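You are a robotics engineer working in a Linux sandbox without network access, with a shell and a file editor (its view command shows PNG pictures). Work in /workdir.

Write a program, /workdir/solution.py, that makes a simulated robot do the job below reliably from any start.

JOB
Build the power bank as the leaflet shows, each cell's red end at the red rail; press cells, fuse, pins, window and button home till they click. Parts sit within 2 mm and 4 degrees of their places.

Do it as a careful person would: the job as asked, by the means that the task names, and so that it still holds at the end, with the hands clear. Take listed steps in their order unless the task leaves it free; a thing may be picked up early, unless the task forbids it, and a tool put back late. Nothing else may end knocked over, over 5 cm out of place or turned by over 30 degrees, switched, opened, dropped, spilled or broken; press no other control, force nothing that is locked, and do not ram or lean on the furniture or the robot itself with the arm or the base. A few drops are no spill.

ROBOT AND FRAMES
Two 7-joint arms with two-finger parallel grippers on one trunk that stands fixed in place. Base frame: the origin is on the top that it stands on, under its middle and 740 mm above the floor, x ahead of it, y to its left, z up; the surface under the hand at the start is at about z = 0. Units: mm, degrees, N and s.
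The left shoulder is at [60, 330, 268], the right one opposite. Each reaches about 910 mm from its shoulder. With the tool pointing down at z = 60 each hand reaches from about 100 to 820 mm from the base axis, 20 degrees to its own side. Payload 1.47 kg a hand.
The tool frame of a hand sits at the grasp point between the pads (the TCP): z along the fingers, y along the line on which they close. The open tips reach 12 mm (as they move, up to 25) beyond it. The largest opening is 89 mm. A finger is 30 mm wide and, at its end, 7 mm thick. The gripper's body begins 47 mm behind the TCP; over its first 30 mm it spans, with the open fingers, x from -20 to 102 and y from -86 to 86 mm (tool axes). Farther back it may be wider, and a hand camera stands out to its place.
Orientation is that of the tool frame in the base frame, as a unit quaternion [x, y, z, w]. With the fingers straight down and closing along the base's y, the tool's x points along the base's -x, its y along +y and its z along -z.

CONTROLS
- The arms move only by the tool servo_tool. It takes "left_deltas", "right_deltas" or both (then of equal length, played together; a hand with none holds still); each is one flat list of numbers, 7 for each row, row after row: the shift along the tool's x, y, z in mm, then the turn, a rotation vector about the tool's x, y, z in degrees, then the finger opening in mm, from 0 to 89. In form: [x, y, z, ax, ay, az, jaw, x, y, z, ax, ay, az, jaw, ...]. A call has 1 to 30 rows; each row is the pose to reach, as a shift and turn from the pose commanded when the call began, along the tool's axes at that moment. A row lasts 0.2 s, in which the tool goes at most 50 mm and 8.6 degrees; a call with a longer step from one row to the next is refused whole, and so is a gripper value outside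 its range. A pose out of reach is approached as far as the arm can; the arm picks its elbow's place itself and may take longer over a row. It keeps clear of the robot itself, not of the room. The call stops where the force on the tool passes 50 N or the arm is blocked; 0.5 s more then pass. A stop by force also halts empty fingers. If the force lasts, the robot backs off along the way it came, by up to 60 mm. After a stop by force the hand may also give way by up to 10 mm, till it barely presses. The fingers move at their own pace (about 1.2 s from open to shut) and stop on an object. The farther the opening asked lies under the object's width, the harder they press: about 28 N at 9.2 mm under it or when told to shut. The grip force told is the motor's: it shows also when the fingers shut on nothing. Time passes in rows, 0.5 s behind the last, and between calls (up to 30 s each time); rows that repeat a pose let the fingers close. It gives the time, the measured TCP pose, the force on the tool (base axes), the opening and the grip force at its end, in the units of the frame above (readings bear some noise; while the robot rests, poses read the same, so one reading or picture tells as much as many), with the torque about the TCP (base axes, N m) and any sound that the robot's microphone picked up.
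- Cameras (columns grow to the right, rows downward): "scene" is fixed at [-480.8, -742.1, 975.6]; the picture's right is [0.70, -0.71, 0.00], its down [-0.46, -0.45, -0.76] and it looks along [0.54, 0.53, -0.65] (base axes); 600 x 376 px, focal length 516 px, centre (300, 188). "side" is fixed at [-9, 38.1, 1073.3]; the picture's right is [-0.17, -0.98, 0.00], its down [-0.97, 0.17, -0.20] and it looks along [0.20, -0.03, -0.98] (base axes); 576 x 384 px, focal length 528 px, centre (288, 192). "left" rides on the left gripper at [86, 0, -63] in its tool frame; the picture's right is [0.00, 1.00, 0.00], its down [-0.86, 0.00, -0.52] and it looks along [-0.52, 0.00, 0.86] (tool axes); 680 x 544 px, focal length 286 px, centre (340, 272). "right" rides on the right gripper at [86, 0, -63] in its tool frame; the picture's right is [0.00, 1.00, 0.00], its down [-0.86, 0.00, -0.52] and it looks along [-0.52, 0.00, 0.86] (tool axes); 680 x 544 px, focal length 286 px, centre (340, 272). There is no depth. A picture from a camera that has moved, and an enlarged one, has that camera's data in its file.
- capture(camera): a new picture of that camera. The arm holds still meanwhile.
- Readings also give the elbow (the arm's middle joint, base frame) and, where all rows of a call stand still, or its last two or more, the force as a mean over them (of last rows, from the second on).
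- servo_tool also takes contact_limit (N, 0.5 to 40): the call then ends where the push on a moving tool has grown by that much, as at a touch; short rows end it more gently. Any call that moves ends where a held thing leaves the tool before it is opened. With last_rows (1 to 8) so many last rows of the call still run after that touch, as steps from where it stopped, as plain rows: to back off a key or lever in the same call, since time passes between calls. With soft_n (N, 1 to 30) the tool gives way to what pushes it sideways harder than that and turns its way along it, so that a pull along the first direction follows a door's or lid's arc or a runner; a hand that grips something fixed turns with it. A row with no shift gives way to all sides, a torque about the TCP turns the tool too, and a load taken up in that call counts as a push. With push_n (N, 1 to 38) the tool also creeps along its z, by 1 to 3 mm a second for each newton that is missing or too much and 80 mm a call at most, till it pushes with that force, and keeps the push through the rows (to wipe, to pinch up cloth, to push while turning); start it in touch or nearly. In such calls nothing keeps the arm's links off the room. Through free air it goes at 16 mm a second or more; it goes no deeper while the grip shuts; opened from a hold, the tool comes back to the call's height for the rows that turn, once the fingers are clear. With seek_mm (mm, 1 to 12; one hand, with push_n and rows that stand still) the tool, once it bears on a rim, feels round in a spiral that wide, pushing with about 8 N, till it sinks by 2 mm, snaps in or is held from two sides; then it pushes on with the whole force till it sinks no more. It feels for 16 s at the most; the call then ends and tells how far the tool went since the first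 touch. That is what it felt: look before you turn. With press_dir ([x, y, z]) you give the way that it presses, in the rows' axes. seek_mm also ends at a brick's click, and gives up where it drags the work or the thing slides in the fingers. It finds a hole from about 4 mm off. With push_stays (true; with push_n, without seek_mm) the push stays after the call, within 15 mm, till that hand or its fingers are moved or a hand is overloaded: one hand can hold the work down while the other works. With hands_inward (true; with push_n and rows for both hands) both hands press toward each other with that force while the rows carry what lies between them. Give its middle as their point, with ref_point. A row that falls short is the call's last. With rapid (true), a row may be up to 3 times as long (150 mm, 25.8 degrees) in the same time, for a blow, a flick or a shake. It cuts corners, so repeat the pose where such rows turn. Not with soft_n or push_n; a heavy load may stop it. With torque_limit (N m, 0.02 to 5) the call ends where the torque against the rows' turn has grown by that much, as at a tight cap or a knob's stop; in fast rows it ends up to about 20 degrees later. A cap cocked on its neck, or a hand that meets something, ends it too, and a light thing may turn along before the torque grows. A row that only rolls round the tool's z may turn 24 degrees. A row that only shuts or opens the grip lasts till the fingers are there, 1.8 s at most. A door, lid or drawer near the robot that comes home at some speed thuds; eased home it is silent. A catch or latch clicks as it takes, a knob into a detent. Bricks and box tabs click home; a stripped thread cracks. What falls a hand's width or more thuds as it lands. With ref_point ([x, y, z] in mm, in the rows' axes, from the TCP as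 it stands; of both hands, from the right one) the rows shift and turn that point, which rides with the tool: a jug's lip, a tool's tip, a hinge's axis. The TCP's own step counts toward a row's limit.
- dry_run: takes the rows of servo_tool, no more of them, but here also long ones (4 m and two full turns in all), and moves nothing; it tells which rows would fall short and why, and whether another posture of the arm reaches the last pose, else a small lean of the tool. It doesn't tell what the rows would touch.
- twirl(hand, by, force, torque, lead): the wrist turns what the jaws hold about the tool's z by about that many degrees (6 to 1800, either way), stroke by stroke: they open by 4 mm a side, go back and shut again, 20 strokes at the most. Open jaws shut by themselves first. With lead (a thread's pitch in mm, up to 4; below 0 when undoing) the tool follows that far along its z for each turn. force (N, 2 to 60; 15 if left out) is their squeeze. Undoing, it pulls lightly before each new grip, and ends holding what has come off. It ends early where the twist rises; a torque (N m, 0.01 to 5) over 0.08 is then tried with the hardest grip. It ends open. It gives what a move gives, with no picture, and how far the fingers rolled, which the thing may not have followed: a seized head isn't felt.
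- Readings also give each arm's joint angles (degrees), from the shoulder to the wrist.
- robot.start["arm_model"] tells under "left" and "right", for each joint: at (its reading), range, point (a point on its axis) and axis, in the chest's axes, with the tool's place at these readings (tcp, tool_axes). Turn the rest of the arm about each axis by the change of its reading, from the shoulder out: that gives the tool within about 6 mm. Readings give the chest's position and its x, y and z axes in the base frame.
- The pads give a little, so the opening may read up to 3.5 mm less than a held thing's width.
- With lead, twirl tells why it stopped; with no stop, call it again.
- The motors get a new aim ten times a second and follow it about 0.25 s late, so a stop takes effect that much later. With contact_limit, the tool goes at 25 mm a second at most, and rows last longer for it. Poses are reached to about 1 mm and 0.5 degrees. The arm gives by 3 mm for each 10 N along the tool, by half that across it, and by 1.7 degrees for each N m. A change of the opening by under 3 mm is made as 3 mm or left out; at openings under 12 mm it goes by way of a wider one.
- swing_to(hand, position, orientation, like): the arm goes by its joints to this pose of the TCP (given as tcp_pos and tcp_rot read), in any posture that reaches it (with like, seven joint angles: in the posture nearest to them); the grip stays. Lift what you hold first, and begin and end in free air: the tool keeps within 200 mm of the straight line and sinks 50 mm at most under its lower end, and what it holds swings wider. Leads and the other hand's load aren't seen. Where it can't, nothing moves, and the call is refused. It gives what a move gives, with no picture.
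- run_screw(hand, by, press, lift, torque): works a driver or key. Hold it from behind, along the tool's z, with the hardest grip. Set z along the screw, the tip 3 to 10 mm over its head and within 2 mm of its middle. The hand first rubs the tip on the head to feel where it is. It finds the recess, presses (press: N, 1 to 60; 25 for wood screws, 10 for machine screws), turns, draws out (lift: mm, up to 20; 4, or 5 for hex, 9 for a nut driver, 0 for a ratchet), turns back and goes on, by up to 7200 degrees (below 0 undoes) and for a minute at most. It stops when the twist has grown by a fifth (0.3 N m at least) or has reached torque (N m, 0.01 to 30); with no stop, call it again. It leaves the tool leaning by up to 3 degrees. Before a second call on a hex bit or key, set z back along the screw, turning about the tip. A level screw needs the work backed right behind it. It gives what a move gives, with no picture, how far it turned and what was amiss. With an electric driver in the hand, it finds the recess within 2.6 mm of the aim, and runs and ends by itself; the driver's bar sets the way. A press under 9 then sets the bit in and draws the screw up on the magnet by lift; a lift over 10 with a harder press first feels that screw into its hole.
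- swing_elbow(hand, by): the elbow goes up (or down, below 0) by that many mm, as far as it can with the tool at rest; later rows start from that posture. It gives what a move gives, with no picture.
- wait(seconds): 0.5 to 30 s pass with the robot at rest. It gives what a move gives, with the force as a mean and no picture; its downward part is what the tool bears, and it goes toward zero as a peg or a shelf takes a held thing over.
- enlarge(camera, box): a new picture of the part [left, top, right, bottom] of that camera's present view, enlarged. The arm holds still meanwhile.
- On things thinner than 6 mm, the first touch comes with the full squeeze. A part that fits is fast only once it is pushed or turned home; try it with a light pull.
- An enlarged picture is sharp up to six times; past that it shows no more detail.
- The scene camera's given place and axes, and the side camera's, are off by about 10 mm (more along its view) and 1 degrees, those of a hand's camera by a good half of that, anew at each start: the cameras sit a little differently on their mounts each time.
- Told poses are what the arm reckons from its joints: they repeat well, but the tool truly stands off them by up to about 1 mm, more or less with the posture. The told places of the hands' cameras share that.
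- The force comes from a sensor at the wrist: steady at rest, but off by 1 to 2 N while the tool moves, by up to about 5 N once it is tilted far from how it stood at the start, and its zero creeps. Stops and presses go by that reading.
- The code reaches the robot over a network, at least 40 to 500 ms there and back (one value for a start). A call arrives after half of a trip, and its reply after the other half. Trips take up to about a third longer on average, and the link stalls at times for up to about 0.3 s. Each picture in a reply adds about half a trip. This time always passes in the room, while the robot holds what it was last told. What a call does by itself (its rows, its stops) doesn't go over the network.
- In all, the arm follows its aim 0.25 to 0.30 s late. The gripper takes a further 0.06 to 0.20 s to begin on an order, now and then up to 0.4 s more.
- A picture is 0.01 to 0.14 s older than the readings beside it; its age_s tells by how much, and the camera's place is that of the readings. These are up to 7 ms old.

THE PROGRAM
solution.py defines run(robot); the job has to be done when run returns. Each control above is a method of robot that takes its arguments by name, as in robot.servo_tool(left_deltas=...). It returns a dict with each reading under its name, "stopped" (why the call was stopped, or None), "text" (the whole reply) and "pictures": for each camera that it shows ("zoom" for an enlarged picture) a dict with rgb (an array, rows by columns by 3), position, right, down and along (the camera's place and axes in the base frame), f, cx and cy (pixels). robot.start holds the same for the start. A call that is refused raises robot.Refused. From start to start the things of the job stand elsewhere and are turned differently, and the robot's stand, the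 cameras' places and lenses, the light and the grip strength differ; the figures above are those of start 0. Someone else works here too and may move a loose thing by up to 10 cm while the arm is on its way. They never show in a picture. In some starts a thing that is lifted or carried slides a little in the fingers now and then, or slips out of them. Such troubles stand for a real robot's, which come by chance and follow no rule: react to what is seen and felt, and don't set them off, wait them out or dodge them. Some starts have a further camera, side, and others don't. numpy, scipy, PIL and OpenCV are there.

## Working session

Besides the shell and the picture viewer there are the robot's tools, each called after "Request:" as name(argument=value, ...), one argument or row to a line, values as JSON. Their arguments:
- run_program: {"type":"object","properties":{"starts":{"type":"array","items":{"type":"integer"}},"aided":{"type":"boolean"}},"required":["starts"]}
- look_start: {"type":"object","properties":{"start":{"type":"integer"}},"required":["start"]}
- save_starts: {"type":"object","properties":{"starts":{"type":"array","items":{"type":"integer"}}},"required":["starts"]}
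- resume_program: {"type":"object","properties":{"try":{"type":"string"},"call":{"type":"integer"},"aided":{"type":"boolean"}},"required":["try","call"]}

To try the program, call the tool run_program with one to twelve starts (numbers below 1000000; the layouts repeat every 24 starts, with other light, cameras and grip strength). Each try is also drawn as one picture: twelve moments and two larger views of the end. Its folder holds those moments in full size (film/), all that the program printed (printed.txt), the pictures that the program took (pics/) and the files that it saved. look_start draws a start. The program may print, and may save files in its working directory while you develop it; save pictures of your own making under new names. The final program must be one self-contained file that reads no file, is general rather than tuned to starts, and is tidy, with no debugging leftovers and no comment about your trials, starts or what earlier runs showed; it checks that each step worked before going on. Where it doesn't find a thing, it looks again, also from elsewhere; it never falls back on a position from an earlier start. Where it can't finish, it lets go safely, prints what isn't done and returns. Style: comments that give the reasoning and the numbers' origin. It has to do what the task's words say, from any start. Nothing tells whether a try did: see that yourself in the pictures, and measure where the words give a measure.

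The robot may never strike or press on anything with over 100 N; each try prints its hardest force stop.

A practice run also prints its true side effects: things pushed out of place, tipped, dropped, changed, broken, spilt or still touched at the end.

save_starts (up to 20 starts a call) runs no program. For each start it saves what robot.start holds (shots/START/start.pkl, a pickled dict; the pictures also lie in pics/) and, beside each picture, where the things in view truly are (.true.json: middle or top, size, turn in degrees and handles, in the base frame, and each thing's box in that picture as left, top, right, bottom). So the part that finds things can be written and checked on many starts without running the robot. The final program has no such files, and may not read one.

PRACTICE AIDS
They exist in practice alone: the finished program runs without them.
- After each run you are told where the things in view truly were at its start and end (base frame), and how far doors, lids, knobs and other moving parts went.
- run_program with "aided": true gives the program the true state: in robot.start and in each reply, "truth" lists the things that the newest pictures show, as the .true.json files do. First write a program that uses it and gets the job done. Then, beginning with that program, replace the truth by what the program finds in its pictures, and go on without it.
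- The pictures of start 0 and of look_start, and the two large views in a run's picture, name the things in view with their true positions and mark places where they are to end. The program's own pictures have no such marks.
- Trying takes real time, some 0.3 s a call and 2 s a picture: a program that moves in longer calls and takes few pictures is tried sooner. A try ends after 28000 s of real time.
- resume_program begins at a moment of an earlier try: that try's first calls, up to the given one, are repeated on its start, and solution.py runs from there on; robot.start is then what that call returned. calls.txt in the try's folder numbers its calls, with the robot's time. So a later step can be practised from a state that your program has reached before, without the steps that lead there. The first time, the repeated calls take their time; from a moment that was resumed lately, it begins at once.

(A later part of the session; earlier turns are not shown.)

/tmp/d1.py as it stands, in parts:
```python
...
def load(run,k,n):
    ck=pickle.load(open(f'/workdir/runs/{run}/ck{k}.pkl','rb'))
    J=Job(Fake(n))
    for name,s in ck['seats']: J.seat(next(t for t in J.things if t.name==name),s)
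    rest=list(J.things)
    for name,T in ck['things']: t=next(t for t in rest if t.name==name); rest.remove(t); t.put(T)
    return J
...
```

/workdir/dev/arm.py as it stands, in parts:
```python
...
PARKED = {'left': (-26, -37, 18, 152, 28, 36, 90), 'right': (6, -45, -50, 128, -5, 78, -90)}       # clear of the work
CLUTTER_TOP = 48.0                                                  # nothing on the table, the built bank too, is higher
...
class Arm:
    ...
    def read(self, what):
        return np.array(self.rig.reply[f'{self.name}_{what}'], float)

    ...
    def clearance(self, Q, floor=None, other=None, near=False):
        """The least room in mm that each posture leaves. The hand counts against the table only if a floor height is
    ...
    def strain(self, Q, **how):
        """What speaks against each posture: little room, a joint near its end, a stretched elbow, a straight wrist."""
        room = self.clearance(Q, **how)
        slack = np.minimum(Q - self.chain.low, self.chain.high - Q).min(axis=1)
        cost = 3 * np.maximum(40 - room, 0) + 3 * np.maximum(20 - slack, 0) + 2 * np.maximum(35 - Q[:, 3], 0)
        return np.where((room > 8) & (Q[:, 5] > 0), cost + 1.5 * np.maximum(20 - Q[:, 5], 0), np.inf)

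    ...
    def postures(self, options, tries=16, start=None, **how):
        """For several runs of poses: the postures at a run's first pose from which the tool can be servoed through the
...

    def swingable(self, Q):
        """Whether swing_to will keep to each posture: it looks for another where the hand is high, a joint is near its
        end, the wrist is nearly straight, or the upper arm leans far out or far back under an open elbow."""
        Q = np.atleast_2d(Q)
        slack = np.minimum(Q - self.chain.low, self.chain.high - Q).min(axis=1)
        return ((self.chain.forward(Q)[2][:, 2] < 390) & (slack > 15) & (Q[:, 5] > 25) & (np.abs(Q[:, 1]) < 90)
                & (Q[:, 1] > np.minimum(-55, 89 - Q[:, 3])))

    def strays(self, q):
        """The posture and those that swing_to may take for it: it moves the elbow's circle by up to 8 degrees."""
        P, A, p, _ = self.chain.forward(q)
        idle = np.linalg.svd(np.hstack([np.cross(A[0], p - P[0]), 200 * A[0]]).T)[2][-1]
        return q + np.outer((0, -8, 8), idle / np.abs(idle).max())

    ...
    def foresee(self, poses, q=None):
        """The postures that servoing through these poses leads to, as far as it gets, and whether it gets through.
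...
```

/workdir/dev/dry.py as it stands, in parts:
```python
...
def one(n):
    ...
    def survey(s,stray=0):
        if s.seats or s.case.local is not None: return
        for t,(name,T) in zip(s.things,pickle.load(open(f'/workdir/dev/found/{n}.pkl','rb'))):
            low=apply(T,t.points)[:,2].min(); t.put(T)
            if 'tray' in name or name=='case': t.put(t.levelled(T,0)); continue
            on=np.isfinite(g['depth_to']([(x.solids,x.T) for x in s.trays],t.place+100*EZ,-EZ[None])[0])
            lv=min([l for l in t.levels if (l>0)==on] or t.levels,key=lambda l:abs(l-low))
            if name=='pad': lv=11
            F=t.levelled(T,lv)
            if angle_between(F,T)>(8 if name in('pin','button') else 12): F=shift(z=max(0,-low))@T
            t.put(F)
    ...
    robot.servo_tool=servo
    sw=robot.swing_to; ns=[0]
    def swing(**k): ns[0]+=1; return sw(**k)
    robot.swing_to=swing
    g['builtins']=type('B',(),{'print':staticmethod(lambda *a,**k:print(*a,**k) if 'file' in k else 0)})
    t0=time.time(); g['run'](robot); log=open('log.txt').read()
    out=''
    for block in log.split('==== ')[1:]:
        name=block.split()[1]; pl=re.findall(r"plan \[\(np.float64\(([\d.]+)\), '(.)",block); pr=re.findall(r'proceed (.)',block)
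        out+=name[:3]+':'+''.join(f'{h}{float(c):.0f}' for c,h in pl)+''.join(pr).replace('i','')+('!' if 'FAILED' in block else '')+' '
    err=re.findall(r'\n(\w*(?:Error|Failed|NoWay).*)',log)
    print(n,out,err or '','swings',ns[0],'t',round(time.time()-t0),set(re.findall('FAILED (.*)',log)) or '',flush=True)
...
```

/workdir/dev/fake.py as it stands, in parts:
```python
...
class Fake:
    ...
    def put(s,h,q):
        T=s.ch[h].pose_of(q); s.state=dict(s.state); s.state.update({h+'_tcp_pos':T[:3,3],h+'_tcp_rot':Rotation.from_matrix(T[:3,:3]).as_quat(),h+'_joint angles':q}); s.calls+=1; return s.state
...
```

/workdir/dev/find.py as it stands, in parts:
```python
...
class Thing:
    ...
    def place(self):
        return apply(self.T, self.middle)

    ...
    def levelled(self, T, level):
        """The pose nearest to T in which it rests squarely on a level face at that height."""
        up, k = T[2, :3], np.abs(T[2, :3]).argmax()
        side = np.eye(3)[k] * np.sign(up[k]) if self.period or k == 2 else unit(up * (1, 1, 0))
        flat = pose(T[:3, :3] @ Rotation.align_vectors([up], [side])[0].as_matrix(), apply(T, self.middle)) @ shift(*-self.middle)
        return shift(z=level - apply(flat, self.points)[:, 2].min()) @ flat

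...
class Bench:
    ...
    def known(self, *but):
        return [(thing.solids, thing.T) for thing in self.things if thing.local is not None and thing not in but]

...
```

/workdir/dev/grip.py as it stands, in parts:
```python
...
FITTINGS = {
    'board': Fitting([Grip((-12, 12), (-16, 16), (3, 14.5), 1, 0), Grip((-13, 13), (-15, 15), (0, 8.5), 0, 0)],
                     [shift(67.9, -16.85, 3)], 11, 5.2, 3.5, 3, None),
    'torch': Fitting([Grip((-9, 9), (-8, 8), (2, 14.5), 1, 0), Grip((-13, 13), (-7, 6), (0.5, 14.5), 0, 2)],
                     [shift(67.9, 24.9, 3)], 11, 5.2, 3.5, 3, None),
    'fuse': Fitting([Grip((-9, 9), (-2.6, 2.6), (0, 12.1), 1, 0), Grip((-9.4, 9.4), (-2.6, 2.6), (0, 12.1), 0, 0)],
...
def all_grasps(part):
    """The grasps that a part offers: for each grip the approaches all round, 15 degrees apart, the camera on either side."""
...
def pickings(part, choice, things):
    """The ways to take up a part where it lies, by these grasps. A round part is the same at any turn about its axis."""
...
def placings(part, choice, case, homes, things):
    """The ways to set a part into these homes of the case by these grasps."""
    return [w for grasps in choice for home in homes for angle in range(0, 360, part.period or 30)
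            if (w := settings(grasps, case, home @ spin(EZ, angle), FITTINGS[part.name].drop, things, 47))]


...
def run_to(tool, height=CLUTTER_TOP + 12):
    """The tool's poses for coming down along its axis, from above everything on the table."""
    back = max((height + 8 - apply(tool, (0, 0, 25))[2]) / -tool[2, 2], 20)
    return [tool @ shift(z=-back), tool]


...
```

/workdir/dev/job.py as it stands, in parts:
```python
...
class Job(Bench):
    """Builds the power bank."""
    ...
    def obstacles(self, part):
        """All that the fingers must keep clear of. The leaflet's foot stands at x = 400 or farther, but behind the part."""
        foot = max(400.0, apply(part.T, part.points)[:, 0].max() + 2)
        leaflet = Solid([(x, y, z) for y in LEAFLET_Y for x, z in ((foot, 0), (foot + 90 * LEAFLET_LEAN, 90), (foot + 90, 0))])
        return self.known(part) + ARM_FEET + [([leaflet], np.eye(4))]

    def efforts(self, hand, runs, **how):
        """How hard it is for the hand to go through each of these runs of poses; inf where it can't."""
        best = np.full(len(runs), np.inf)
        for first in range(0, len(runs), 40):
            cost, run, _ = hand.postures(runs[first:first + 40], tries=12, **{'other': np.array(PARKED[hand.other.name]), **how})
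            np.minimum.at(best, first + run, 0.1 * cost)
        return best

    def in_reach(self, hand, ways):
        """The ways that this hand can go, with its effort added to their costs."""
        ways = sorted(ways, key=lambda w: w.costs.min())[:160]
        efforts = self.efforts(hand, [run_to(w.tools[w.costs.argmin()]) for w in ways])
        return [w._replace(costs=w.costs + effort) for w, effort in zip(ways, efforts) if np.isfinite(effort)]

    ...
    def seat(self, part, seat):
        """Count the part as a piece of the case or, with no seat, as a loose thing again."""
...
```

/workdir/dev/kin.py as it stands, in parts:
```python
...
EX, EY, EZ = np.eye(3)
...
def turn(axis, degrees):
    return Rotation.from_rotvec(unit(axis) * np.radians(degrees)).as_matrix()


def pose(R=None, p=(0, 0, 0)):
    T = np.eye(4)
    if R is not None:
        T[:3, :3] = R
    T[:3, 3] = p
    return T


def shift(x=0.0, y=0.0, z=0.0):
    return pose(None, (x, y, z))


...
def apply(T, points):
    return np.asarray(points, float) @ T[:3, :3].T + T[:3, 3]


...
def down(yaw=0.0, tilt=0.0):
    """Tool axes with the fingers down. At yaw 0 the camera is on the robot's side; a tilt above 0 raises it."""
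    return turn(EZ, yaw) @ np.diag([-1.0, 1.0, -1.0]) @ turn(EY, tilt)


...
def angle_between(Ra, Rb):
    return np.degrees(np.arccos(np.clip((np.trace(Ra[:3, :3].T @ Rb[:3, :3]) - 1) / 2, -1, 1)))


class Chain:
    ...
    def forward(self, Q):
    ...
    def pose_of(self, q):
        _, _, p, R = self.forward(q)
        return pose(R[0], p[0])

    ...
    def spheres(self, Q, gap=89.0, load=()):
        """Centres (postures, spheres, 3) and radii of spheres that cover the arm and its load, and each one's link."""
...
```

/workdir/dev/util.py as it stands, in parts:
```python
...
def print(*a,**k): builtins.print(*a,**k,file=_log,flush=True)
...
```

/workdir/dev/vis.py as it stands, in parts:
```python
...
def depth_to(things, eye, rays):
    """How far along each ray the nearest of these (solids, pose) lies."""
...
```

View /tmp/a.png

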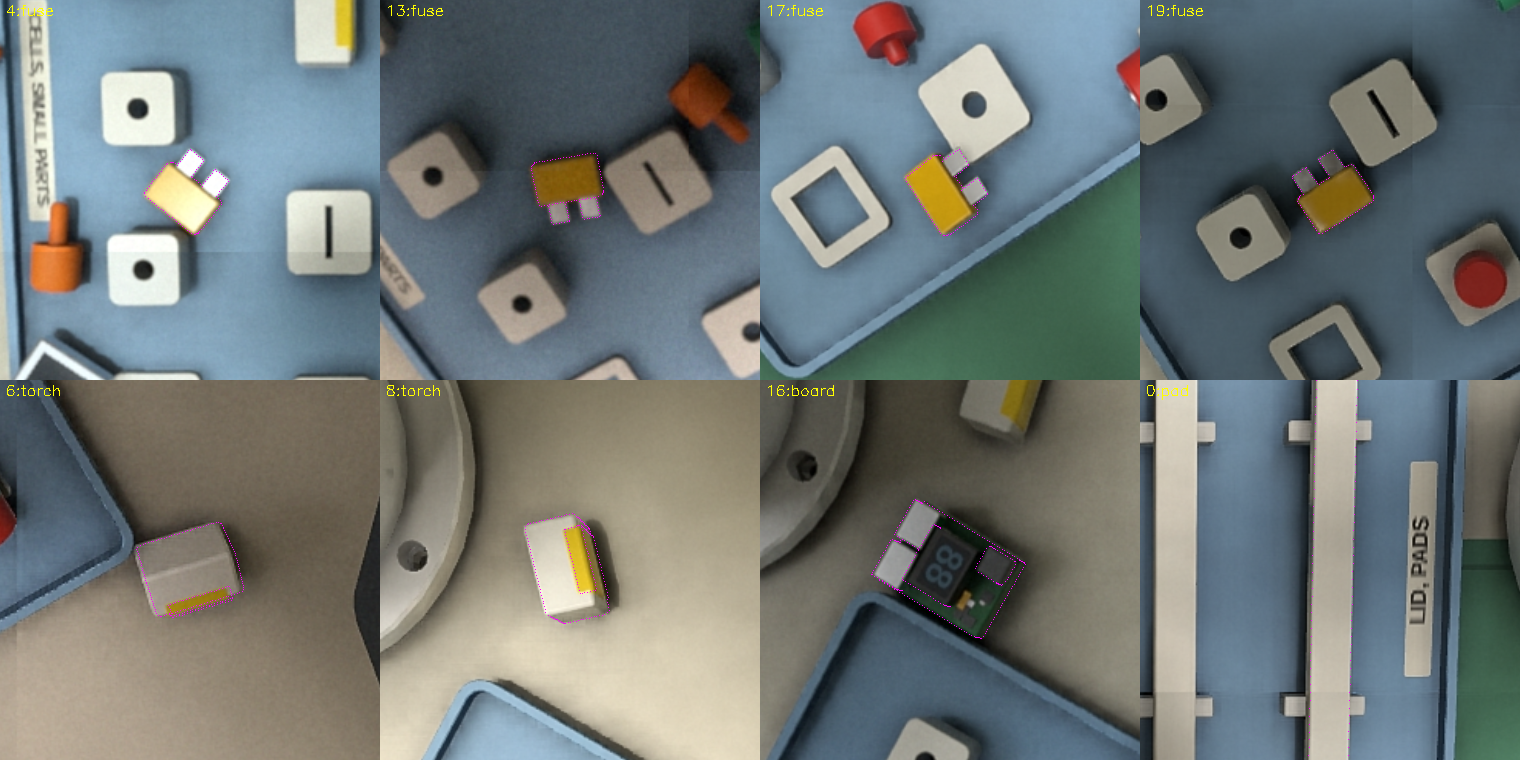

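```bash
cd /workdir/dev; export OMP_NUM_THREADS=1 OPENBLAS_NUM_THREADS=1; cat > lay.py <<'E'
import sys; sys.path.insert(0,'/workdir/dev')
from fake import *
from job import *
import job,arm,find,eye,time
for m in (job,arm,find,eye): m.TAG=['']; m.brief=lambda *a:0; m.SWINGS=[]
def layout(n):
    J=Job(Fake(n)); s=J
    for t,(name,T) in zip(s.things,pickle.load(open(f'/workdir/dev/found/{n}.pkl','rb'))):
        low=apply(T,t.points)[:,2].min(); t.put(T)
        if 'tray' in name or name=='case': t.put(t.levelled(T,0)); continue
        on=np.isfinite(depth_to([(x.solids,x.T) for x in s.trays],t.place+100*EZ,-EZ[None])[0])
        lv=min([l for l in t.levels if (l>0)==on] or t.levels,key=lambda l:abs(l-low))
        if name=='pad': lv=11
        F=t.levelled(T,lv)
        if angle_between(F,T)>(8 if name in('pin','button') else 12): F=shift(z=max(0,-low))@T
        t.put(F)
    for h in J.rig.arms: J.rig.reply=J.rig.robot.put(h.name,np.array(PARKED[h.name],float)); h.aim=h.T; h.parked=True
    return J
E
cat > /tmp/r1.py <<'E'
from lay import *
J=None
for n,name,near in [(8,'torch',None),(16,'board',None),(16,'torch',None),(3,'pin',(150,297)),(0,'pad',(179,-310)),(10,'torch',None),(14,'torch',None),(20,'torch',None)]:
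    J=layout(n); c=[t for t in J.things if t.name==name]; p=min(c,key=lambda t:np.linalg.norm(t.place[:2]-near)) if near else c[0]
    picks=pickings(p,all_grasps(p),J.obstacles(p))
    print(n,name,p.place,len(picks),'without feet',len(pickings(p,all_grasps(p),J.known(p))))
    runs=[run_to(w.tools[w.costs.argmin()]) for w in picks]
    for h in J.rig.arms:
        for jaw in (89,30):
            h.jaw=jaw
            e=J.efforts(h,runs); e2=J.efforts(h,runs,other=False); e3=J.efforts(h,[r[1:] for r in runs])
            print('  ',h.name,jaw,np.isfinite(e).sum(),np.isfinite(e2).sum(),np.isfinite(e3).sum())
for h in J.rig.arms:
    P,A,p,R=h.chain.forward(h.q); print(h.name,P[0],p,R[0])
    print(h.chain.low,h.chain.high)
E
cp /tmp/r1.py r1.py; python3 r1.py
```

```text
8 torch [154.2 350.    7.5] 15 without feet 27
   left 89 0 0 0
   left 30 1 1 1
   right 89 0 9 0
   right 30 3 9 3
16 board [163.6 326.    7.6] 5 without feet 13
   left 89 0 0 0
   left 30 0 0 0
   right 89 0 1 0
   right 30 1 1 1
16 torch [154.4 378.3   7.5] 18 without feet 27
   left 89 1 1 3
   left 30 3 3 3
   right 89 0 4 0
   right 30 0 4 0
3 pin [149.7 297.1  10.8] 5 without feet 22
   left 89 0 0 0
   left 30 1 1 1
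   right 89 0 5 0
   right 30 2 5 2
0 pad [ 179.2 -310.7   13.5] 14 without feet 14
   left 89 0 8 0
   left 30 8 8 8
   right 89 0 0 0
   right 30 4 4 4
10 torch [162.1 323.9   7.5] 14 without feet 26
   left 89 1 1 2
   left 30 2 2 3
   right 89 0 9 1
   right 30 3 9 4
14 torch [167.8 404.4   7.5] 23 without feet 27
   left 89 2 2 2
   left 30 3 2 3
   right 89 2 7 5
   right 30 2 7 5
20 torch [170.5 404.2   7.5] 23 without feet 27
   left 89 1 1 1
   left 30 1 1 1
   right 89 3 8 3
   right 30 5 8 5
left [[ 59.8 330.  267.9]
 [ 59.8 330.  267.9]
 [-98.7 252.7 501.9]
 [-55.7 255.7 532. ]
 [275.7 338.5 450.7]
 [275.7 338.5 450.7]
 [383.3 372.1 400.8]] [[459.4 369.5 271.9]] [[-0.4  0.8  0.5]
 [ 0.9  0.5 -0. ]
 [-0.2  0.4 -0.9]]
[-175. -116. -175.   -3. -175.  -95. -175.] [175. 118. 175. 181. 175. 178. 175.]
right [[  59.8 -330.   267.9]
 [  59.8 -330.   267.9]
 [-146.3 -351.6  475.1]
 [-118.3 -389.1  499. ]
 [ 156.  -605.   537.4]
 [ 156.  -605.   537.4]
 [ 251.2 -619.5  460.5]] [[ 304.7 -571.8  328.9]] [[ 0.5  0.8  0.4]
 [ 0.7 -0.6  0.3]
 [ 0.5  0.1 -0.9]]
[-175. -116. -175.   -3. -175.  -95. -175.] [175. 118. 175. 181. 175. 178. 175.]
```

```bash
cd /tmp/dry; grep -h -E "^(plan|====|proceed|put down|hover|FAILED)" 6/log.txt | sed 's/np.float64//g' | cut -c1-200 | head -30; echo;  grep -h -E "^(plan|====|proceed|put down|hover|FAILED)" 1/log.txt | sed 's/np.float64//g' | cut -c1-200 | sed -n '/==== 12/,$p' | head -70; python3 -c "
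import pickle,numpy as np
for n in range(24):
    T=pickle.load(open(f'/workdir/dev/found/{n}.pkl','rb'))[0][1]; print(n,T[:2,3].round(),np.degrees(np.arctan2(T[1,0],T[0,0])).round(),end='; ')"
```

```text
==== 0 board call 4 clock 12 real 2 cpu 2 rss 96
plan [((76.8), 'right', (26.0), 2), ((77.6), 'left', (26.0), 2), ((78.5), 'left', (26.0), 2)] picks 26 {'left': 12, 'right': 12}
hover board 0.95 [0. 0. 0. 0. 0. 0.] local [-13.51   0.    28.23] lean 45.0
proceed put_down 50.0
put down board [300. -20.   2.] [15.15] [2.]
plan [((19.6), 'right', (32.0), 10), ((20.0), 'right', (32.0), 10), ((20.2), 'right', (32.0), 10), ((21.3), 'right', (32.0), 10), ((22.9), 'right', (32.0), 10)] picks 24 {'left': 11, 'right': 11}
hover board 0.95 [ 0.  0.  0. -0. -0. -0.] local [-8.26  0.   33.93] lean 15.0
proceed install 10.3
==== 1 torch call 43 clock 85 real 7 cpu 7 rss 96
plan [((60.6), 'left', (26.0), 2), ((63.2), 'left', (26.0), 2), ((66.5), 'left', (26.0), 2), ((66.8), 'left', (26.0), 2), ((66.8), 'left', (16.0), 2)] picks 26 {'left': 0, 'right': 0}
hover torch 0.95 [0. 0. 0. 0. 0. 0.] local [-1.46  0.   34.43] lean 1.0
proceed put_down 50.0
put down torch [300. -20.   2.] [2.57] [0.]
plan [((105.5), 'left', (16.0), 2), ((106.2), 'left', (16.0), 2), ((108.0), 'right', (16.0), 2), ((108.2), 'left', (26.0), 2), ((108.2), 'left', (26.0), 2)] picks 24 {'left': 0, 'right': 0}
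hover torch 0.95 [ 0.  0.  0. -0. -0.  0.] local [ 0.    0.   28.25] lean 0.0
proceed put_down 100.0
put down torch [300. -20.   2.] [2.07] [0.]
plan [((155.8), 'left', (16.0), 2), ((155.9), 'left', (16.0), 2), ((158.0), 'left', (26.0), 2), ((158.0), 'right', (16.0), 2), ((158.2), 'left', (16.0), 2)] picks 25 {'left': 0, 'right': 0}
hover torch 0.95 [0. 0. 0. 0. 0. 0.] local [ 0.    0.   28.25] lean 0.0
proceed put_down 150.0
put down torch [300. -20.   2.] [2.2] [0.]
plan [((205.9), 'left', (16.0), 2), ((206.0), 'left', (16.0), 2), ((208.0), 'right', (16.0), 2), ((208.1), 'left', (16.0), 2), ((208.1), 'left', (26.0), 2)] picks 24 {'left': 0, 'right': 0}
hover torch 0.95 [0. 0. 0. 0. 0. 0.] local [ 0.    0.   28.25] lean 0.0
proceed put_down 200.0
put down torch [300. -20.   2.] [2.22] [0.]
plan [((255.9), 'left', (16.0), 2), ((256.0), 'left', (16.0), 2), ((258.0), 'right', (16.0), 2), ((258.1), 'left', (26.0), 2), ((258.2), 'left', (16.0), 2)] picks 24 {'left': 0, 'right': 0}
hover torch 0.95 [0. 0. 0. 0. 0. 0.] local [ 0.    0.   28.25] lean 0.0
proceed put_down 250.0
put down torch [300. -20.   2.] [2.27] [0.]
plan [((306.0), 'left', (16.0), 2), ((306.3), 'left', (16.0), 2), ((308.1), 'right', (16.0), 2), ((308.1), 'left', (16.0), 2), ((308.1), 'left', (26.0), 2)] picks 24 {'left': 0, 'right': 0}

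==== 12 pin call 342 clock 454 real 38 cpu 38 rss 111
plan [((76.3), 'right', (13.6), 2), ((76.9), 'right', (13.6), 2), ((79.5), 'left', (13.6), 2), ((81.1), 'left', (13.6), 2), ((81.9), 'right', (13.6), 2)] picks 20 {'left': 12, 'right': 9}
hover pin 0.95 [0. 0. 0. 0. 0. 0.] local [20.34  0.   17.21] lean 15.0
proceed put_down 50.0
put down pin [300. -10.   2.] [6.] [2.]
plan [((145.4), 'left', (25.0), 2), ((148.0), 'right', (25.0), 2), ((148.8), 'left', (25.0), 2), ((151.3), 'left', (25.0), 2), ((155.1), 'right', (25.0), 2)] picks 8 {'left': 12, 'right': 8}
hover pin 0.95 [0. 0. 0. 0. 0. 0.] local [-12.    -0.53  22.55] lean 45.0
proceed put_down 100.0
put down pin [220. -10.   2.] [26.1] [0.]
plan [((90.3), 'left', (5.0), 2), ((93.7), 'right', (5.0), 2), ((171.8), 'left', (5.0), 2), ((173.9), 'right', (5.0), 2), ((176.4), 'right', (5.0), 2)] picks 72 {'left': 12, 'right': 8}
FAILED no way for the left arm
plan [((57.5), 'left', (5.0), 2), ((170.4), 'left', (13.6), 2), ((170.7), 'left', (13.6), 2), ((174.1), 'left', (13.6), 2), ((174.9), 'right', (25.0), 2)] picks 36 {'left': 12, 'right': 10}
hover pin 0.95 [0. 0. 0. 0. 0. 0.] local [-18.95   0.    19.37] lean 0.0
proceed hand_over 22.1
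proceed install 2.3
==== 13 pin call 425 clock 583 real 55 cpu 54 rss 111
plan [((36.4), 'right', (5.0), 2), ((36.8), 'left', (5.0), 2), ((39.9), 'right', (13.6), 2), ((40.5), 'left', (13.6), 2), ((56.5), 'left', (5.0), 2)] picks 73 {'left': 8, 'right': 5}
hover pin 0.95 [0. 0. 0. 0. 0. 0.] local [-18.95   0.    18.37] lean 0.0
proceed hand_over 22.6
proceed install 4.0
==== 14 pin call 466 clock 640 real 61 cpu 60 rss 111
plan [((59.2), 'right', (13.6), 2), ((64.2), 'left', (25.0), 2), ((64.3), 'left', (25.0), 2), ((64.6), 'left', (13.6), 2), ((67.0), 'right', (25.0), 2)] picks 31 {'left': 4, 'right': 1}
hover pin 0.95 [0. 0. 0. 0. 0. 0.] local [-10.75   0.    20.61] lean 0.0
proceed hand_over 35.4
proceed install 11.0
==== 15 pin call 506 clock 692 real 64 cpu 63 rss 111
plan [((71.9), 'left', (5.0), 2), ((73.6), 'right', (5.0), 2), ((76.1), 'right', (5.0), 2), ((76.1), 'right', (13.6), 2), ((76.4), 'left', (5.0), 2)] picks 72 {'left': 4, 'right': 0}
hover pin 0.95 [0. 0. 0. 0. 0. 0.] local [ 3.12  0.   29.33] lean 36.0
proceed put_down 50.0
FAILED the pin cannot be put down
proceed put_down 50.0
FAILED the pin cannot be put down
proceed put_down 50.0
FAILED the pin cannot be put down
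proceed put_down 50.0
FAILED the pin cannot be put down
proceed put_down 50.0
FAILED the pin cannot be put down
proceed put_down 50.0
FAILED the pin cannot be put down
proceed put_down 50.0
FAILED the pin cannot be put down
0 [176. -72.] 54.0; 1 [ 197. -122.] -8.0; 2 [213. -70.] -90.0; 3 [192. -67.] -105.0; 4 [200. -74.] -91.0; 5 [191. -71.] -90.0; 6 [180. -65.] 91.0; 7 [175. -76.] -91.0; 8 [173. -72.] 111.0; 9 [213. -70.] -90.0; 10 [198. -94.] -5.0; 11 [213. -70.] -90.0; 12 [188. -72.] -85.0; 13 [213. -71.] -90.0; 14 [213. -70.] -90.0; 15 [192. -61.] -42.0; 16 [220. -75.] -89.0; 17 [ 196. -112.] -15.0; 18 [170. -85.] -7.0; 19 [213. -69.] -90.0; 20 [227. -77.] -92.0; 21 [226. -76.] -91.0; 22 [191. -68.] 95.0; 23 [189. -90.] 31.0; 
```

```bash
cd /workdir/dev; export OMP_NUM_THREADS=1 OPENBLAS_NUM_THREADS=1; cat > r1.py <<'E'
from lay import *
J=layout(3); L,R=J.rig.left,J.rig.right; rng=np.random.default_rng(0)
# right-arm postures over the left side of the table
R.jaw=35
runs=[run_to(pose(turn(EZ,rng.uniform(0,360))@turn(EX,rng.uniform(0,45))@down(rng.uniform(0,360)),(rng.uniform(130,390),rng.uniform(180,410),28))) for _ in range(400)]
Qs=[]
for k in range(0,400,40):
    c,run,Q=R.postures(runs[k:k+40],tries=12,other=False); Qs+= [Q[list(run).index(r)] for r in set(run)]
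Qs=np.array(Qs); print(len(Qs))
def score(q): return (R.clearance(Qs,other=q)>12).mean()
q0=np.array(PARKED['left'],float); print('now',score(q0))
T0=L.chain.pose_of(q0); out=[]
for _ in range(400):
    T=pose(Rotation.from_rotvec(rng.normal(0,25,3),degrees=True).as_matrix()@T0[:3,:3],rng.uniform((200,200,400),(480,430,760)))
    way,ok=L.foresee([T],q0)
    if not ok: continue
    st=L.strain(way,other=False); room=L.clearance(way,other=False)
    if room.min()>12 and np.isfinite(st).all(): out.append((score(way[-1]),room.min(),room[-1],st[-1],T[:3,3],way[-1],angle_between(T,T0)))
for o in sorted(out,key=lambda o:-o[0])[:14]: print(np.round(o[:4],2).tolist(),o[4],o[5],round(o[6]))
print(L.clearance(q0[None],other=False))
for d in [(-100,0,200),(-100,0,250),(-120,-30,280),(-150,-30,300),(-80,-30,220)]:
    way,ok=L.foresee([shift(*d)@T0],q0); print(d,ok,score(way[-1]),L.clearance(way,other=False).min(),way[-1])
E
python3 r1.py
```

```text
269
now 0.45724907063197023
[0.76, 15.09, 15.09, 74.72] [424.3 226.6 543.9] [  4.6 -59.    5.5 148.7  97.6  24.3  79. ] 73
[0.71, 16.12, 16.12, 71.64] [356.1 248.6 551.5] [ -6.8 -52.2   0.  121.7  31.5  76.1  74.6] 41
[0.71, 12.29, 12.29, 83.12] [247.3 231.4 628.2] [ -8.  -45.4  -5.7  96.8  38.5 110.4 101.7] 38
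[0.7, 12.08, 12.08, 83.75] [456.3 224.8 561.1] [ -8.4 -47.1   6.7 132.1  60.3  45.4  98.5] 49
[0.7, 21.18, 21.18, 56.47] [325.7 300.7 482.7] [-11.9 -52.8  -1.2 124.5  21.9  87.3  70.1] 37
[0.7, 14.47, 14.47, 76.6] [202.7 359.6 710.4] [-10.9 -48.4  -7.2  79.4  11.4 106.3  66.8] 42
[0.7, 21.38, 44.46, 0.0] [298.3 324.4 506.4] [-12.8 -91.6  -2.8 156.7  29.   50.8  72.3] 47
[0.69, 21.38, 60.87, 0.0] [311.3 297.7 550.5] [-13.7 -55.   12.9 113.8   1.5  87.5  56.5] 62
[0.68, 21.38, 36.81, 9.57] [328.5 347.5 583.9] [-14.9 -77.6   2.4 144.3  19.3  42.3  66.4] 54
[0.68, 21.38, 54.72, 14.35] [226.  270.9 471. ] [ -12.8 -100.8   -2.8  152.6   27.7   75.8   85.7] 37
[0.67, 21.38, 67.52, 0.0] [308.4 215.7 501.1] [-16.2 -74.6  12.2 137.8  33.5  71.5 108.7] 21
[0.67, 21.38, 61.4, 0.0] [346.1 262.8 483.1] [-16.1 -52.6  11.2 123.1  19.3  83.1  84.1] 27
[0.67, 21.38, 42.12, 0.0] [331.1 294.2 577.9] [-16.7 -72.4  12.7 134.1  10.   55.8  70.3] 54
[0.67, 21.38, 38.27, 5.18] [382.  277.8 458.2] [-17.9 -43.7   5.6 123.9  29.2  82.7  91.7] 22
[21.4]
(-100, 0, 200) True 0.6022304832713755 21.37418643115751 [-28.8 -52.9   6.7 127.7  18.4  77.3  94.3]
(-100, 0, 250) True 0.6022304832713755 21.37370944117663 [-29.2 -48.    6.1 116.5  17.5  83.3  95.7]
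(-120, -30, 280) True 0.6133828996282528 21.376776592851684 [-28.2 -48.9   7.4 110.6  17.4  89.3  99.8]
(-150, -30, 300) True 0.6171003717472119 21.376776592851684 [-27.7 -50.2   5.3 106.7  16.6  94.8  99.8]
(-80, -30, 220) True 0.6096654275092936 21.376776592851684 [-28.3 -49.5  10.8 122.3  19.2  77.8  99. ]
```

```bash
cd /workdir/dev; export OMP_NUM_THREADS=1 OPENBLAS_NUM_THREADS=1; cat > r1.py <<'E'
from lay import *
J=layout(3); L,R=J.rig.left,J.rig.right; rng=np.random.default_rng(0)
R.jaw=35; L.jaw=30
def rt():
    while 1:
        p=np.array((rng.uniform(130,260),rng.uniform(230,410),28))
        if np.hypot(p[0]-60,p[1]-330)>92: return pose(turn(EZ,rng.uniform(0,360))@turn(EX,rng.uniform(0,45))@down(rng.uniform(0,360)),p)
runs=[run_to(rt()) for _ in range(400)]
Qs=[]
for k in range(0,400,40):
    c,run,Q=R.postures(runs[k:k+40],tries=12,other=False); Qs+= [Q[list(run).index(r)] for r in set(run)]
Qs=np.array(Qs); print(len(Qs))
C,r,link=R.chain.spheres(Qs,35)
D,s,their=L.chain.spheres(np.array(PARKED['left'],float),30)
ap=np.linalg.norm(C[:,:,None]-D[0],axis=3)-r[:,None]-s
for l in range(9): print('their link',l,(ap[:,:,their==l].min(axis=(1,2))>12).mean().round(2),end='; ')
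ok=ap[:,:,their==0].min(axis=(1,2))>12; Qs=Qs[ok]; print(len(Qs))
print(D[0][their<3],s[their<3])
def score(q): return (R.clearance(Qs,other=q)>12).mean()
print('now',score(np.array(PARKED['left'],float)))
Q=rng.uniform(L.chain.low+16,L.chain.high-16,(40000,7)); Q=Q[Q[:,5]>26]
room=np.concatenate([L.clearance(p,CLUTTER_TOP+8,other=False) for p in np.array_split(Q,100)]); Q=Q[room>18]; sw=L.swingable(Q); print(len(Q),sw.sum())
for name,S in (('swingable',Q[sw]),('any',Q[:500])):
    sc=np.array([score(q) for q in S[:700]]); print(name)
    for k in np.argsort(-sc)[:10]: print('  ',sc[k].round(2),S[k].round(),L.chain.pose_of(S[k])[:3,3].round(),L.clearance(S[k],other=False).round())
E
python3 r1.py
```

```text
271
their link 0 0.69; their link 1 0.51; their link 2 0.86; their link 3 1.0; their link 4 1.0; their link 5 0.94; their link 6 1.0; their link 7 0.99; their link 8 1.0; 188
[[ 59.8 330.   26.8]
 [ 59.8 330.   75. ]
 [ 59.8 330.  123.2]
 [ 59.8 330.  171.5]
 [ 59.8 330.  219.7]
 [ 59.8 330.  267.9]
 [ 81.7 285.1 267.9]
 [103.6 240.1 267.9]
 [ 79.3 228.2 303.8]
 [ 45.2 222.7 347.8]
 [  9.2 255.2 371.7]
 [-26.7 287.8 395.7]
 [-53.8 274.6 435.6]
 [-76.2 263.6 468.8]
 [-98.7 252.7 501.9]] [52. 52. 52. 52. 52. 52. 50. 50. 52. 52. 48. 48. 47. 47. 47.]
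now 0.6117021276595744
3766 754
swingable
   1.0 [152.  37.  30. 110. -44. 155. 142.] [-189.  184.  292.] [23.]
   1.0 [  53.  -23.  113.  158. -134.  101.   80.] [-317.   57.  311.] [25.]
   1.0 [ 137.   12.   20.  143.  109.   57. -112.] [-430.  297.  125.] [39.]
   1.0 [ 145.   56.   83.   59.  -31.  128. -138.] [-410.  390.  302.] [30.]
   1.0 [147.  63.  58.  39.   3.  99.  14.] [-581.  353.  290.] [28.]
   1.0 [138.  79.  39.  20.   6. 121.   7.] [-477.  132.  144.] [26.]
   1.0 [141.  68.  39.  33. -92. 141.   6.] [-294.  -99.  264.] [34.]
   1.0 [ 141.    7.   36.  134. -116.   67.  -45.] [-466.  126.  256.] [34.]
   1.0 [ 136.   -9.   17.  155. -107.   53.  -68.] [-241.   12.  178.] [33.]
   1.0 [ 152.   67.   94.   26. -113.   92.  119.] [-659.   52.  353.] [24.]
any
   1.0 [ 61. -22.  72.  68.  39. 157.  96.] [-208.  343.  533.] [21.]
   1.0 [129.   6. -35.  67. 140. 128. 119.] [-148.  108.  871.] [31.]
   1.0 [ 92.  12. 140.  18. 145.  80.  19.] [ 194.  199. 1071.] [68.]
   1.0 [122.  11. -25.  79. -43.  28.  14.] [ -29. -361.  600.] [59.]
   1.0 [ 157.   34.   11.   54. -143.   96.  148.] [-455.  -10.  766.] [20.]
   1.0 [118.   2.   1.  36. -39.  83.  75.] [ -18. -113.  846.] [64.]
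   1.0 [ 131.   60.   69.   53.  141.  109. -123.] [-469.   35.  712.] [30.]
   1.0 [ 116.    9.  -52.   44.   85.   73. -115.] [ -26. -173.  880.] [68.]
   1.0 [133.  36. 154.  55.  86.  46. -53.] [ -17.  394. 1100.] [44.]
   1.0 [  94.  -16.   15.   99. -129.   65.   42.] [  22. -141.  828.] [27.]
```

```bash
cd /workdir/dev; export OMP_NUM_THREADS=1 OPENBLAS_NUM_THREADS=1; python3 - <<'E'
s=open('r1.py').read()
s=s[:s.index('Q=rng.uniform(L.chain.low')]
s=s.replace("(130,260)","(130,390)").replace("(230,410)","(150,410)").replace("np.array((rng.uniform(130,390)","np.array((130+260*rng.random()**2")
s+='''
Q=rng.uniform((10,-70,-170,40,-170,26,-100),(110,30,170,165,170,150,100),(120000,7)); p=L.chain.forward(Q)[2]; Q=Q[(p[:,0]>-50)&(p[:,1]>250)&(p[:,2]>200)&(p[:,2]<600)]
room=np.concatenate([L.clearance(p,CLUTTER_TOP+8,other=False) for p in np.array_split(Q,100)]); Q=Q[room>22]; sw=L.swingable(Q); print(len(Q),sw.sum())
for name,S in (('swingable',Q[sw]),('any',Q[:800])):
    sc=np.array([score(q) for q in S[:800]]); print(name)
    for k in np.argsort(-sc)[:14]: T=L.chain.pose_of(S[k]); print('  ',sc[k].round(2),S[k].round(),T[:3,3].round(),T[:3,2],L.clearance(S[k],other=False).round(),L.clearance(L.strays(S[k]),other=False).min().round())
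'''
open('r1.py','w').write(s)
E
python3 r1.py
```

```text
300
their link 0 0.76; their link 1 0.57; their link 2 0.87; their link 3 1.0; their link 4 1.0; their link 5 0.97; their link 6 0.98; their link 7 0.98; their link 8 0.99; 227
[[ 59.8 330.   26.8]
 [ 59.8 330.   75. ]
 [ 59.8 330.  123.2]
 [ 59.8 330.  171.5]
 [ 59.8 330.  219.7]
 [ 59.8 330.  267.9]
 [ 81.7 285.1 267.9]
 [103.6 240.1 267.9]
 [ 79.3 228.2 303.8]
 [ 45.2 222.7 347.8]
 [  9.2 255.2 371.7]
 [-26.7 287.8 395.7]
 [-53.8 274.6 435.6]
 [-76.2 263.6 468.8]
 [-98.7 252.7 501.9]] [52. 52. 52. 52. 52. 52. 50. 50. 52. 52. 48. 48. 47. 47. 47.]
now 0.6563876651982379
463 304
swingable
   0.98 [ 109.    7. -105.  108.   -6.   79.  -41.] [509. 324. 293.] [-0.1  0.2 -1. ] [35.] 35.0
   0.97 [ 56.   7. 124. 143.  18. 116.  -9.] [-44. 411. 235.] [ 0.9  0.3 -0.2] [39.] 30.0
   0.96 [ 71.  10. -75. 112.   5.  80. -52.] [478. 350. 225.] [-0.3  0.1 -1. ] [38.] 37.0
   0.96 [ 84.   0. -82. 113. -15.  90. -61.] [435. 378. 249.] [-0.4  0.3 -0.9] [31.] 30.0
   0.96 [ 106.    8. -104.  115.   -7.   81.   83.] [464. 354. 250.] [-0.2  0.3 -0.9] [48.] 47.0
   0.94 [ 44.   8. -33. 109. -34.  93. -77.] [472. 391. 271.] [-0.3  0.7 -0.7] [41.] 41.0
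   0.93 [ 61.   6. -42. 111. -49. 127.  -1.] [374. 408. 387.] [-0.5  0.8 -0.2] [39.] 38.0
   0.93 [ 80.  -6. -50. 121. -62. 111. -17.] [440. 383. 358.] [-0.   1.  -0.3] [33.] 29.0
   0.9 [ 72.   2. -75. 107. -15. 135. -16.] [283. 396. 360.] [-0.9  0.2 -0.4] [33.] 29.0
   0.89 [ 95.  16. -65. 104. -43. 107.  24.] [453. 273. 365.] [-0.1  0.9 -0.4] [31.] 26.0
   0.89 [ 83.  29. -94. 113.  -1. 112.  18.] [331. 382. 283.] [-0.7  0.2 -0.6] [38.] 38.0
   0.89 [ 66.   7. -56. 115. -15.  88. -80.] [438. 332. 221.] [-0.4  0.4 -0.8] [53.] 53.0
   0.86 [ 77.  12. -59. 115. -46. 121. -48.] [371. 404. 358.] [-0.5  0.8 -0.1] [55.] 55.0
   0.84 [  86.   29. -103.  107.   28.  111.   16.] [403. 288. 294.] [-0.5 -0.2 -0.9] [51.] 49.0
any
   1.0 [  72.   -8.  -37.  118. -104.  119.  -37.] [494. 349. 567.] [0.2 0.9 0.3] [25.] 25.0
   0.99 [ 95.   6. -58. 108. -63. 147. -15.] [336. 318. 500.] [-0.4  0.9  0.1] [22.] 21.0
   0.98 [ 109.    7. -105.  108.   -6.   79.  -41.] [509. 324. 293.] [-0.1  0.2 -1. ] [35.] 35.0
   0.97 [ 56.   7. 124. 143.  18. 116.  -9.] [-44. 411. 235.] [ 0.9  0.3 -0.2] [39.] 30.0
   0.97 [ 58.  -9. -28. 125. -92.  82. -40.] [575. 308. 423.] [ 0.6  0.8 -0.1] [24.] 22.0
   0.96 [ 71.  10. -75. 112.   5.  80. -52.] [478. 350. 225.] [-0.3  0.1 -1. ] [38.] 37.0
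   0.96 [ 84.   0. -82. 113. -15.  90. -61.] [435. 378. 249.] [-0.4  0.3 -0.9] [31.] 30.0
   0.96 [ 75.  17. -53. 107. -66. 135.  81.] [393. 366. 478.] [-0.5  0.9  0.2] [48.] 45.0
   0.96 [ 106.    8. -104.  115.   -7.   81.   83.] [464. 354. 250.] [-0.2  0.3 -0.9] [48.] 47.0
   0.96 [ 85.  -6. -45. 121. -87. 147. -71.] [368. 354. 526.] [-0.2  0.9  0.3] [53.] 51.0
   0.95 [ 47.  -1. -26. 116. -59. 121. -46.] [398. 429. 395.] [-0.3  0.9 -0.2] [30.] 30.0
   0.94 [ 44.   8. -33. 109. -34.  93. -77.] [472. 391. 271.] [-0.3  0.7 -0.7] [41.] 41.0
   0.93 [ 61.   6. -42. 111. -49. 127.  -1.] [374. 408. 387.] [-0.5  0.8 -0.2] [39.] 38.0
   0.93 [ 18. -22.  24. 105. -39. 132.  83.] [278. 294. 498.] [-0.1  0.8 -0.6] [50.] 43.0
```

```bash
cd /workdir/dev; export OMP_NUM_THREADS=1 OPENBLAS_NUM_THREADS=1; cat > r1.py <<'E'
from lay import *
J=layout(3); rng=np.random.default_rng(0)
for L,R,sg,cands in ((J.rig.left,J.rig.right,1,[PARKED['left'],(85,6,-86,108,-5,80),(75,4,-78,108,0,80),(90,0,-92,112,-5,80),(95,-8,-90,115,-10,80),(80,-10,-75,118,-10,75),(70,-12,-65,118,-10,75)]),
                     (J.rig.right,J.rig.left,-1,[PARKED['right'],(85,5,-125,108,0,85),(80,-10,-120,115,0,80),(80,-25,-115,115,-20,80),(60,-25,-100,115,-20,80),(80,-30,-100,115,-25,80)])):
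    R.jaw=35; L.jaw=89
    def rt():
        while 1:
            p=np.array((130+260*rng.random()**2,sg*rng.uniform(150,410),28))
            if np.hypot(p[0]-60,p[1]-330*sg)>92: return pose(turn(EZ,rng.uniform(0,360))@turn(EX,rng.uniform(0,45))@down(rng.uniform(0,360)),p)
    runs=[run_to(rt()) for _ in range(400)]; Qs=[]
    for k in range(0,400,40):
        c,run,Q=R.postures(runs[k:k+40],tries=12,other=False); Qs+= [Q[list(run).index(r)] for r in set(run)]
    Qs=np.array(Qs); C,r,link=R.chain.spheres(Qs,35); D,s,their=L.chain.spheres(L.q,30)
    ap=np.linalg.norm(C[:,:,None]-D[0],axis=3)-r[:,None]-s; Qs=Qs[ap[:,:,their==0].min(axis=(1,2))>12]
    for c in cands:
        q=np.r_[c[:6],0.]; T=L.chain.pose_of(q); rolls=np.array([np.r_[c[:6],a] for a in range(-140,141,20)])
        print(L.name,c,round((R.clearance(Qs,other=q)>12).mean(),2),T[:3,3].round(),T[:3,2],L.clearance(rolls,other=False).min().round(),L.swingable(q),L.strain(q[None],other=False))
E
python3 r1.py
```

```text
left (-26, -37, 18, 152, 28, 36, 90) 0.64 [459. 369. 272.] [ 0.5 -0.  -0.9] 12.0 [ True] [3.8]
left (85, 6, -86, 108, -5, 80) 0.98 [503. 357. 273.] [-0.1  0.2 -1. ] 14.0 [ True] [78.2]
left (75, 4, -78, 108, 0, 80) 0.98 [502. 353. 267.] [-0.2  0.1 -1. ] 14.0 [ True] [77.7]
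left (90, 0, -92, 112, -5, 80) 0.98 [481. 365. 248.] [-0.2  0.1 -1. ] 24.0 [ True] [48.4]
left (95, -8, -90, 115, -10, 80) 0.96 [468. 329. 226.] [-0.2  0.1 -1. ] -8.0 [ True] [inf]
left (80, -10, -75, 118, -10, 75) 0.96 [474. 324. 227.] [-0.2  0.  -1. ] -18.0 [ True] [inf]
left (70, -12, -65, 118, -10, 75) 0.96 [476. 324. 244.] [-0.1 -0.  -1. ] -25.0 [ True] [inf]
right (6, -45, -50, 128, -5, 78, -90) 0.87 [ 305. -572.  329.] [ 0.4  0.3 -0.9] 68.0 [ True] [0.]
right (85, 5, -125, 108, 0, 85) 1.0 [ 382. -599.  292.] [-0.2  0.1 -1. ] 34.0 [ True] [17.9]
right (80, -10, -120, 115, 0, 80) 1.0 [ 372. -581.  194.] [-0.2  0.3 -0.9] 35.0 [ True] [0.]
right (80, -25, -115, 115, -20, 80) 1.0 [ 357. -596.  140.] [-0.3  0.3 -0.9] -18.0 [ True] [inf]
right (60, -25, -100, 115, -20, 80) 0.99 [ 337. -632.  181.] [-0.2  0.2 -0.9] 27.0 [ True] [16.8]
right (80, -30, -100, 115, -25, 80) 1.0 [ 421. -531.  167.] [-0.3  0.2 -0.9] 19.0 [ True] [61.6]
```

```bash
cd /workdir/dev; export OMP_NUM_THREADS=1 OPENBLAS_NUM_THREADS=1; cat > r1.py <<'E'
from lay import *
J=layout(2)
for name in ('board','torch','fuse','cell','pad','lid','pin','window','button'):
    p=[t for t in J.things if t.name==name][0]
    if name=='pin':
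        lid=[t for t in J.things if t.name=='lid'][0]; J.seat(lid,FITTINGS['lid'].homes[0])
    t0=time.time(); g=all_grasps(p); t1=time.time()
    ways=placings(p,g,J.case.T,FITTINGS[name].homes[:4 if name=='pin' else 1],J.known(p)); t2=time.time()
    e=J.in_reach(J.rig.left,ways); t3=time.time()
    picks=pickings(p,g,J.obstacles(p)); t4=time.time()
    print(name,len(g),len(ways),len(e),len(picks),np.diff([t0,t1,t2,t3,t4]).round(2).tolist(),sorted(set(round(np.degrees(np.arccos(-w.grasps.local[0,2,2]))) for w in ways)))
E
python3 r1.py
```

```text
board 96 14 12 25 [0.18, 0.5, 0.06, 0.12] [0, 15, 30, 45]
torch 96 14 12 25 [0.19, 0.52, 0.06, 0.14] [0, 15, 30, 45]
fuse 96 46 38 12 [0.18, 1.29, 0.17, 0.05] [0, 15, 30, 45]
cell 28 28 22 50 [0.05, 1.07, 0.09, 0.23] [45, 60, 75, 90, 105, 120, 135]
pad 48 28 28 14 [0.09, 0.39, 0.11, 0.08] [0, 15, 30, 45]
lid 24 14 14 14 [0.34, 0.05, 0.05, 0.05] [0, 15, 30, 45]
pin 54 95 69 44 [0.13, 5.57, 0.33, 0.45] [0, 15, 30, 45]
window 96 108 100 23 [0.18, 1.13, 0.38, 0.12] [0, 15, 30, 45]
button 54 94 86 231 [0.19, 1.95, 0.32, 1.25] [0, 15, 30, 45]
```

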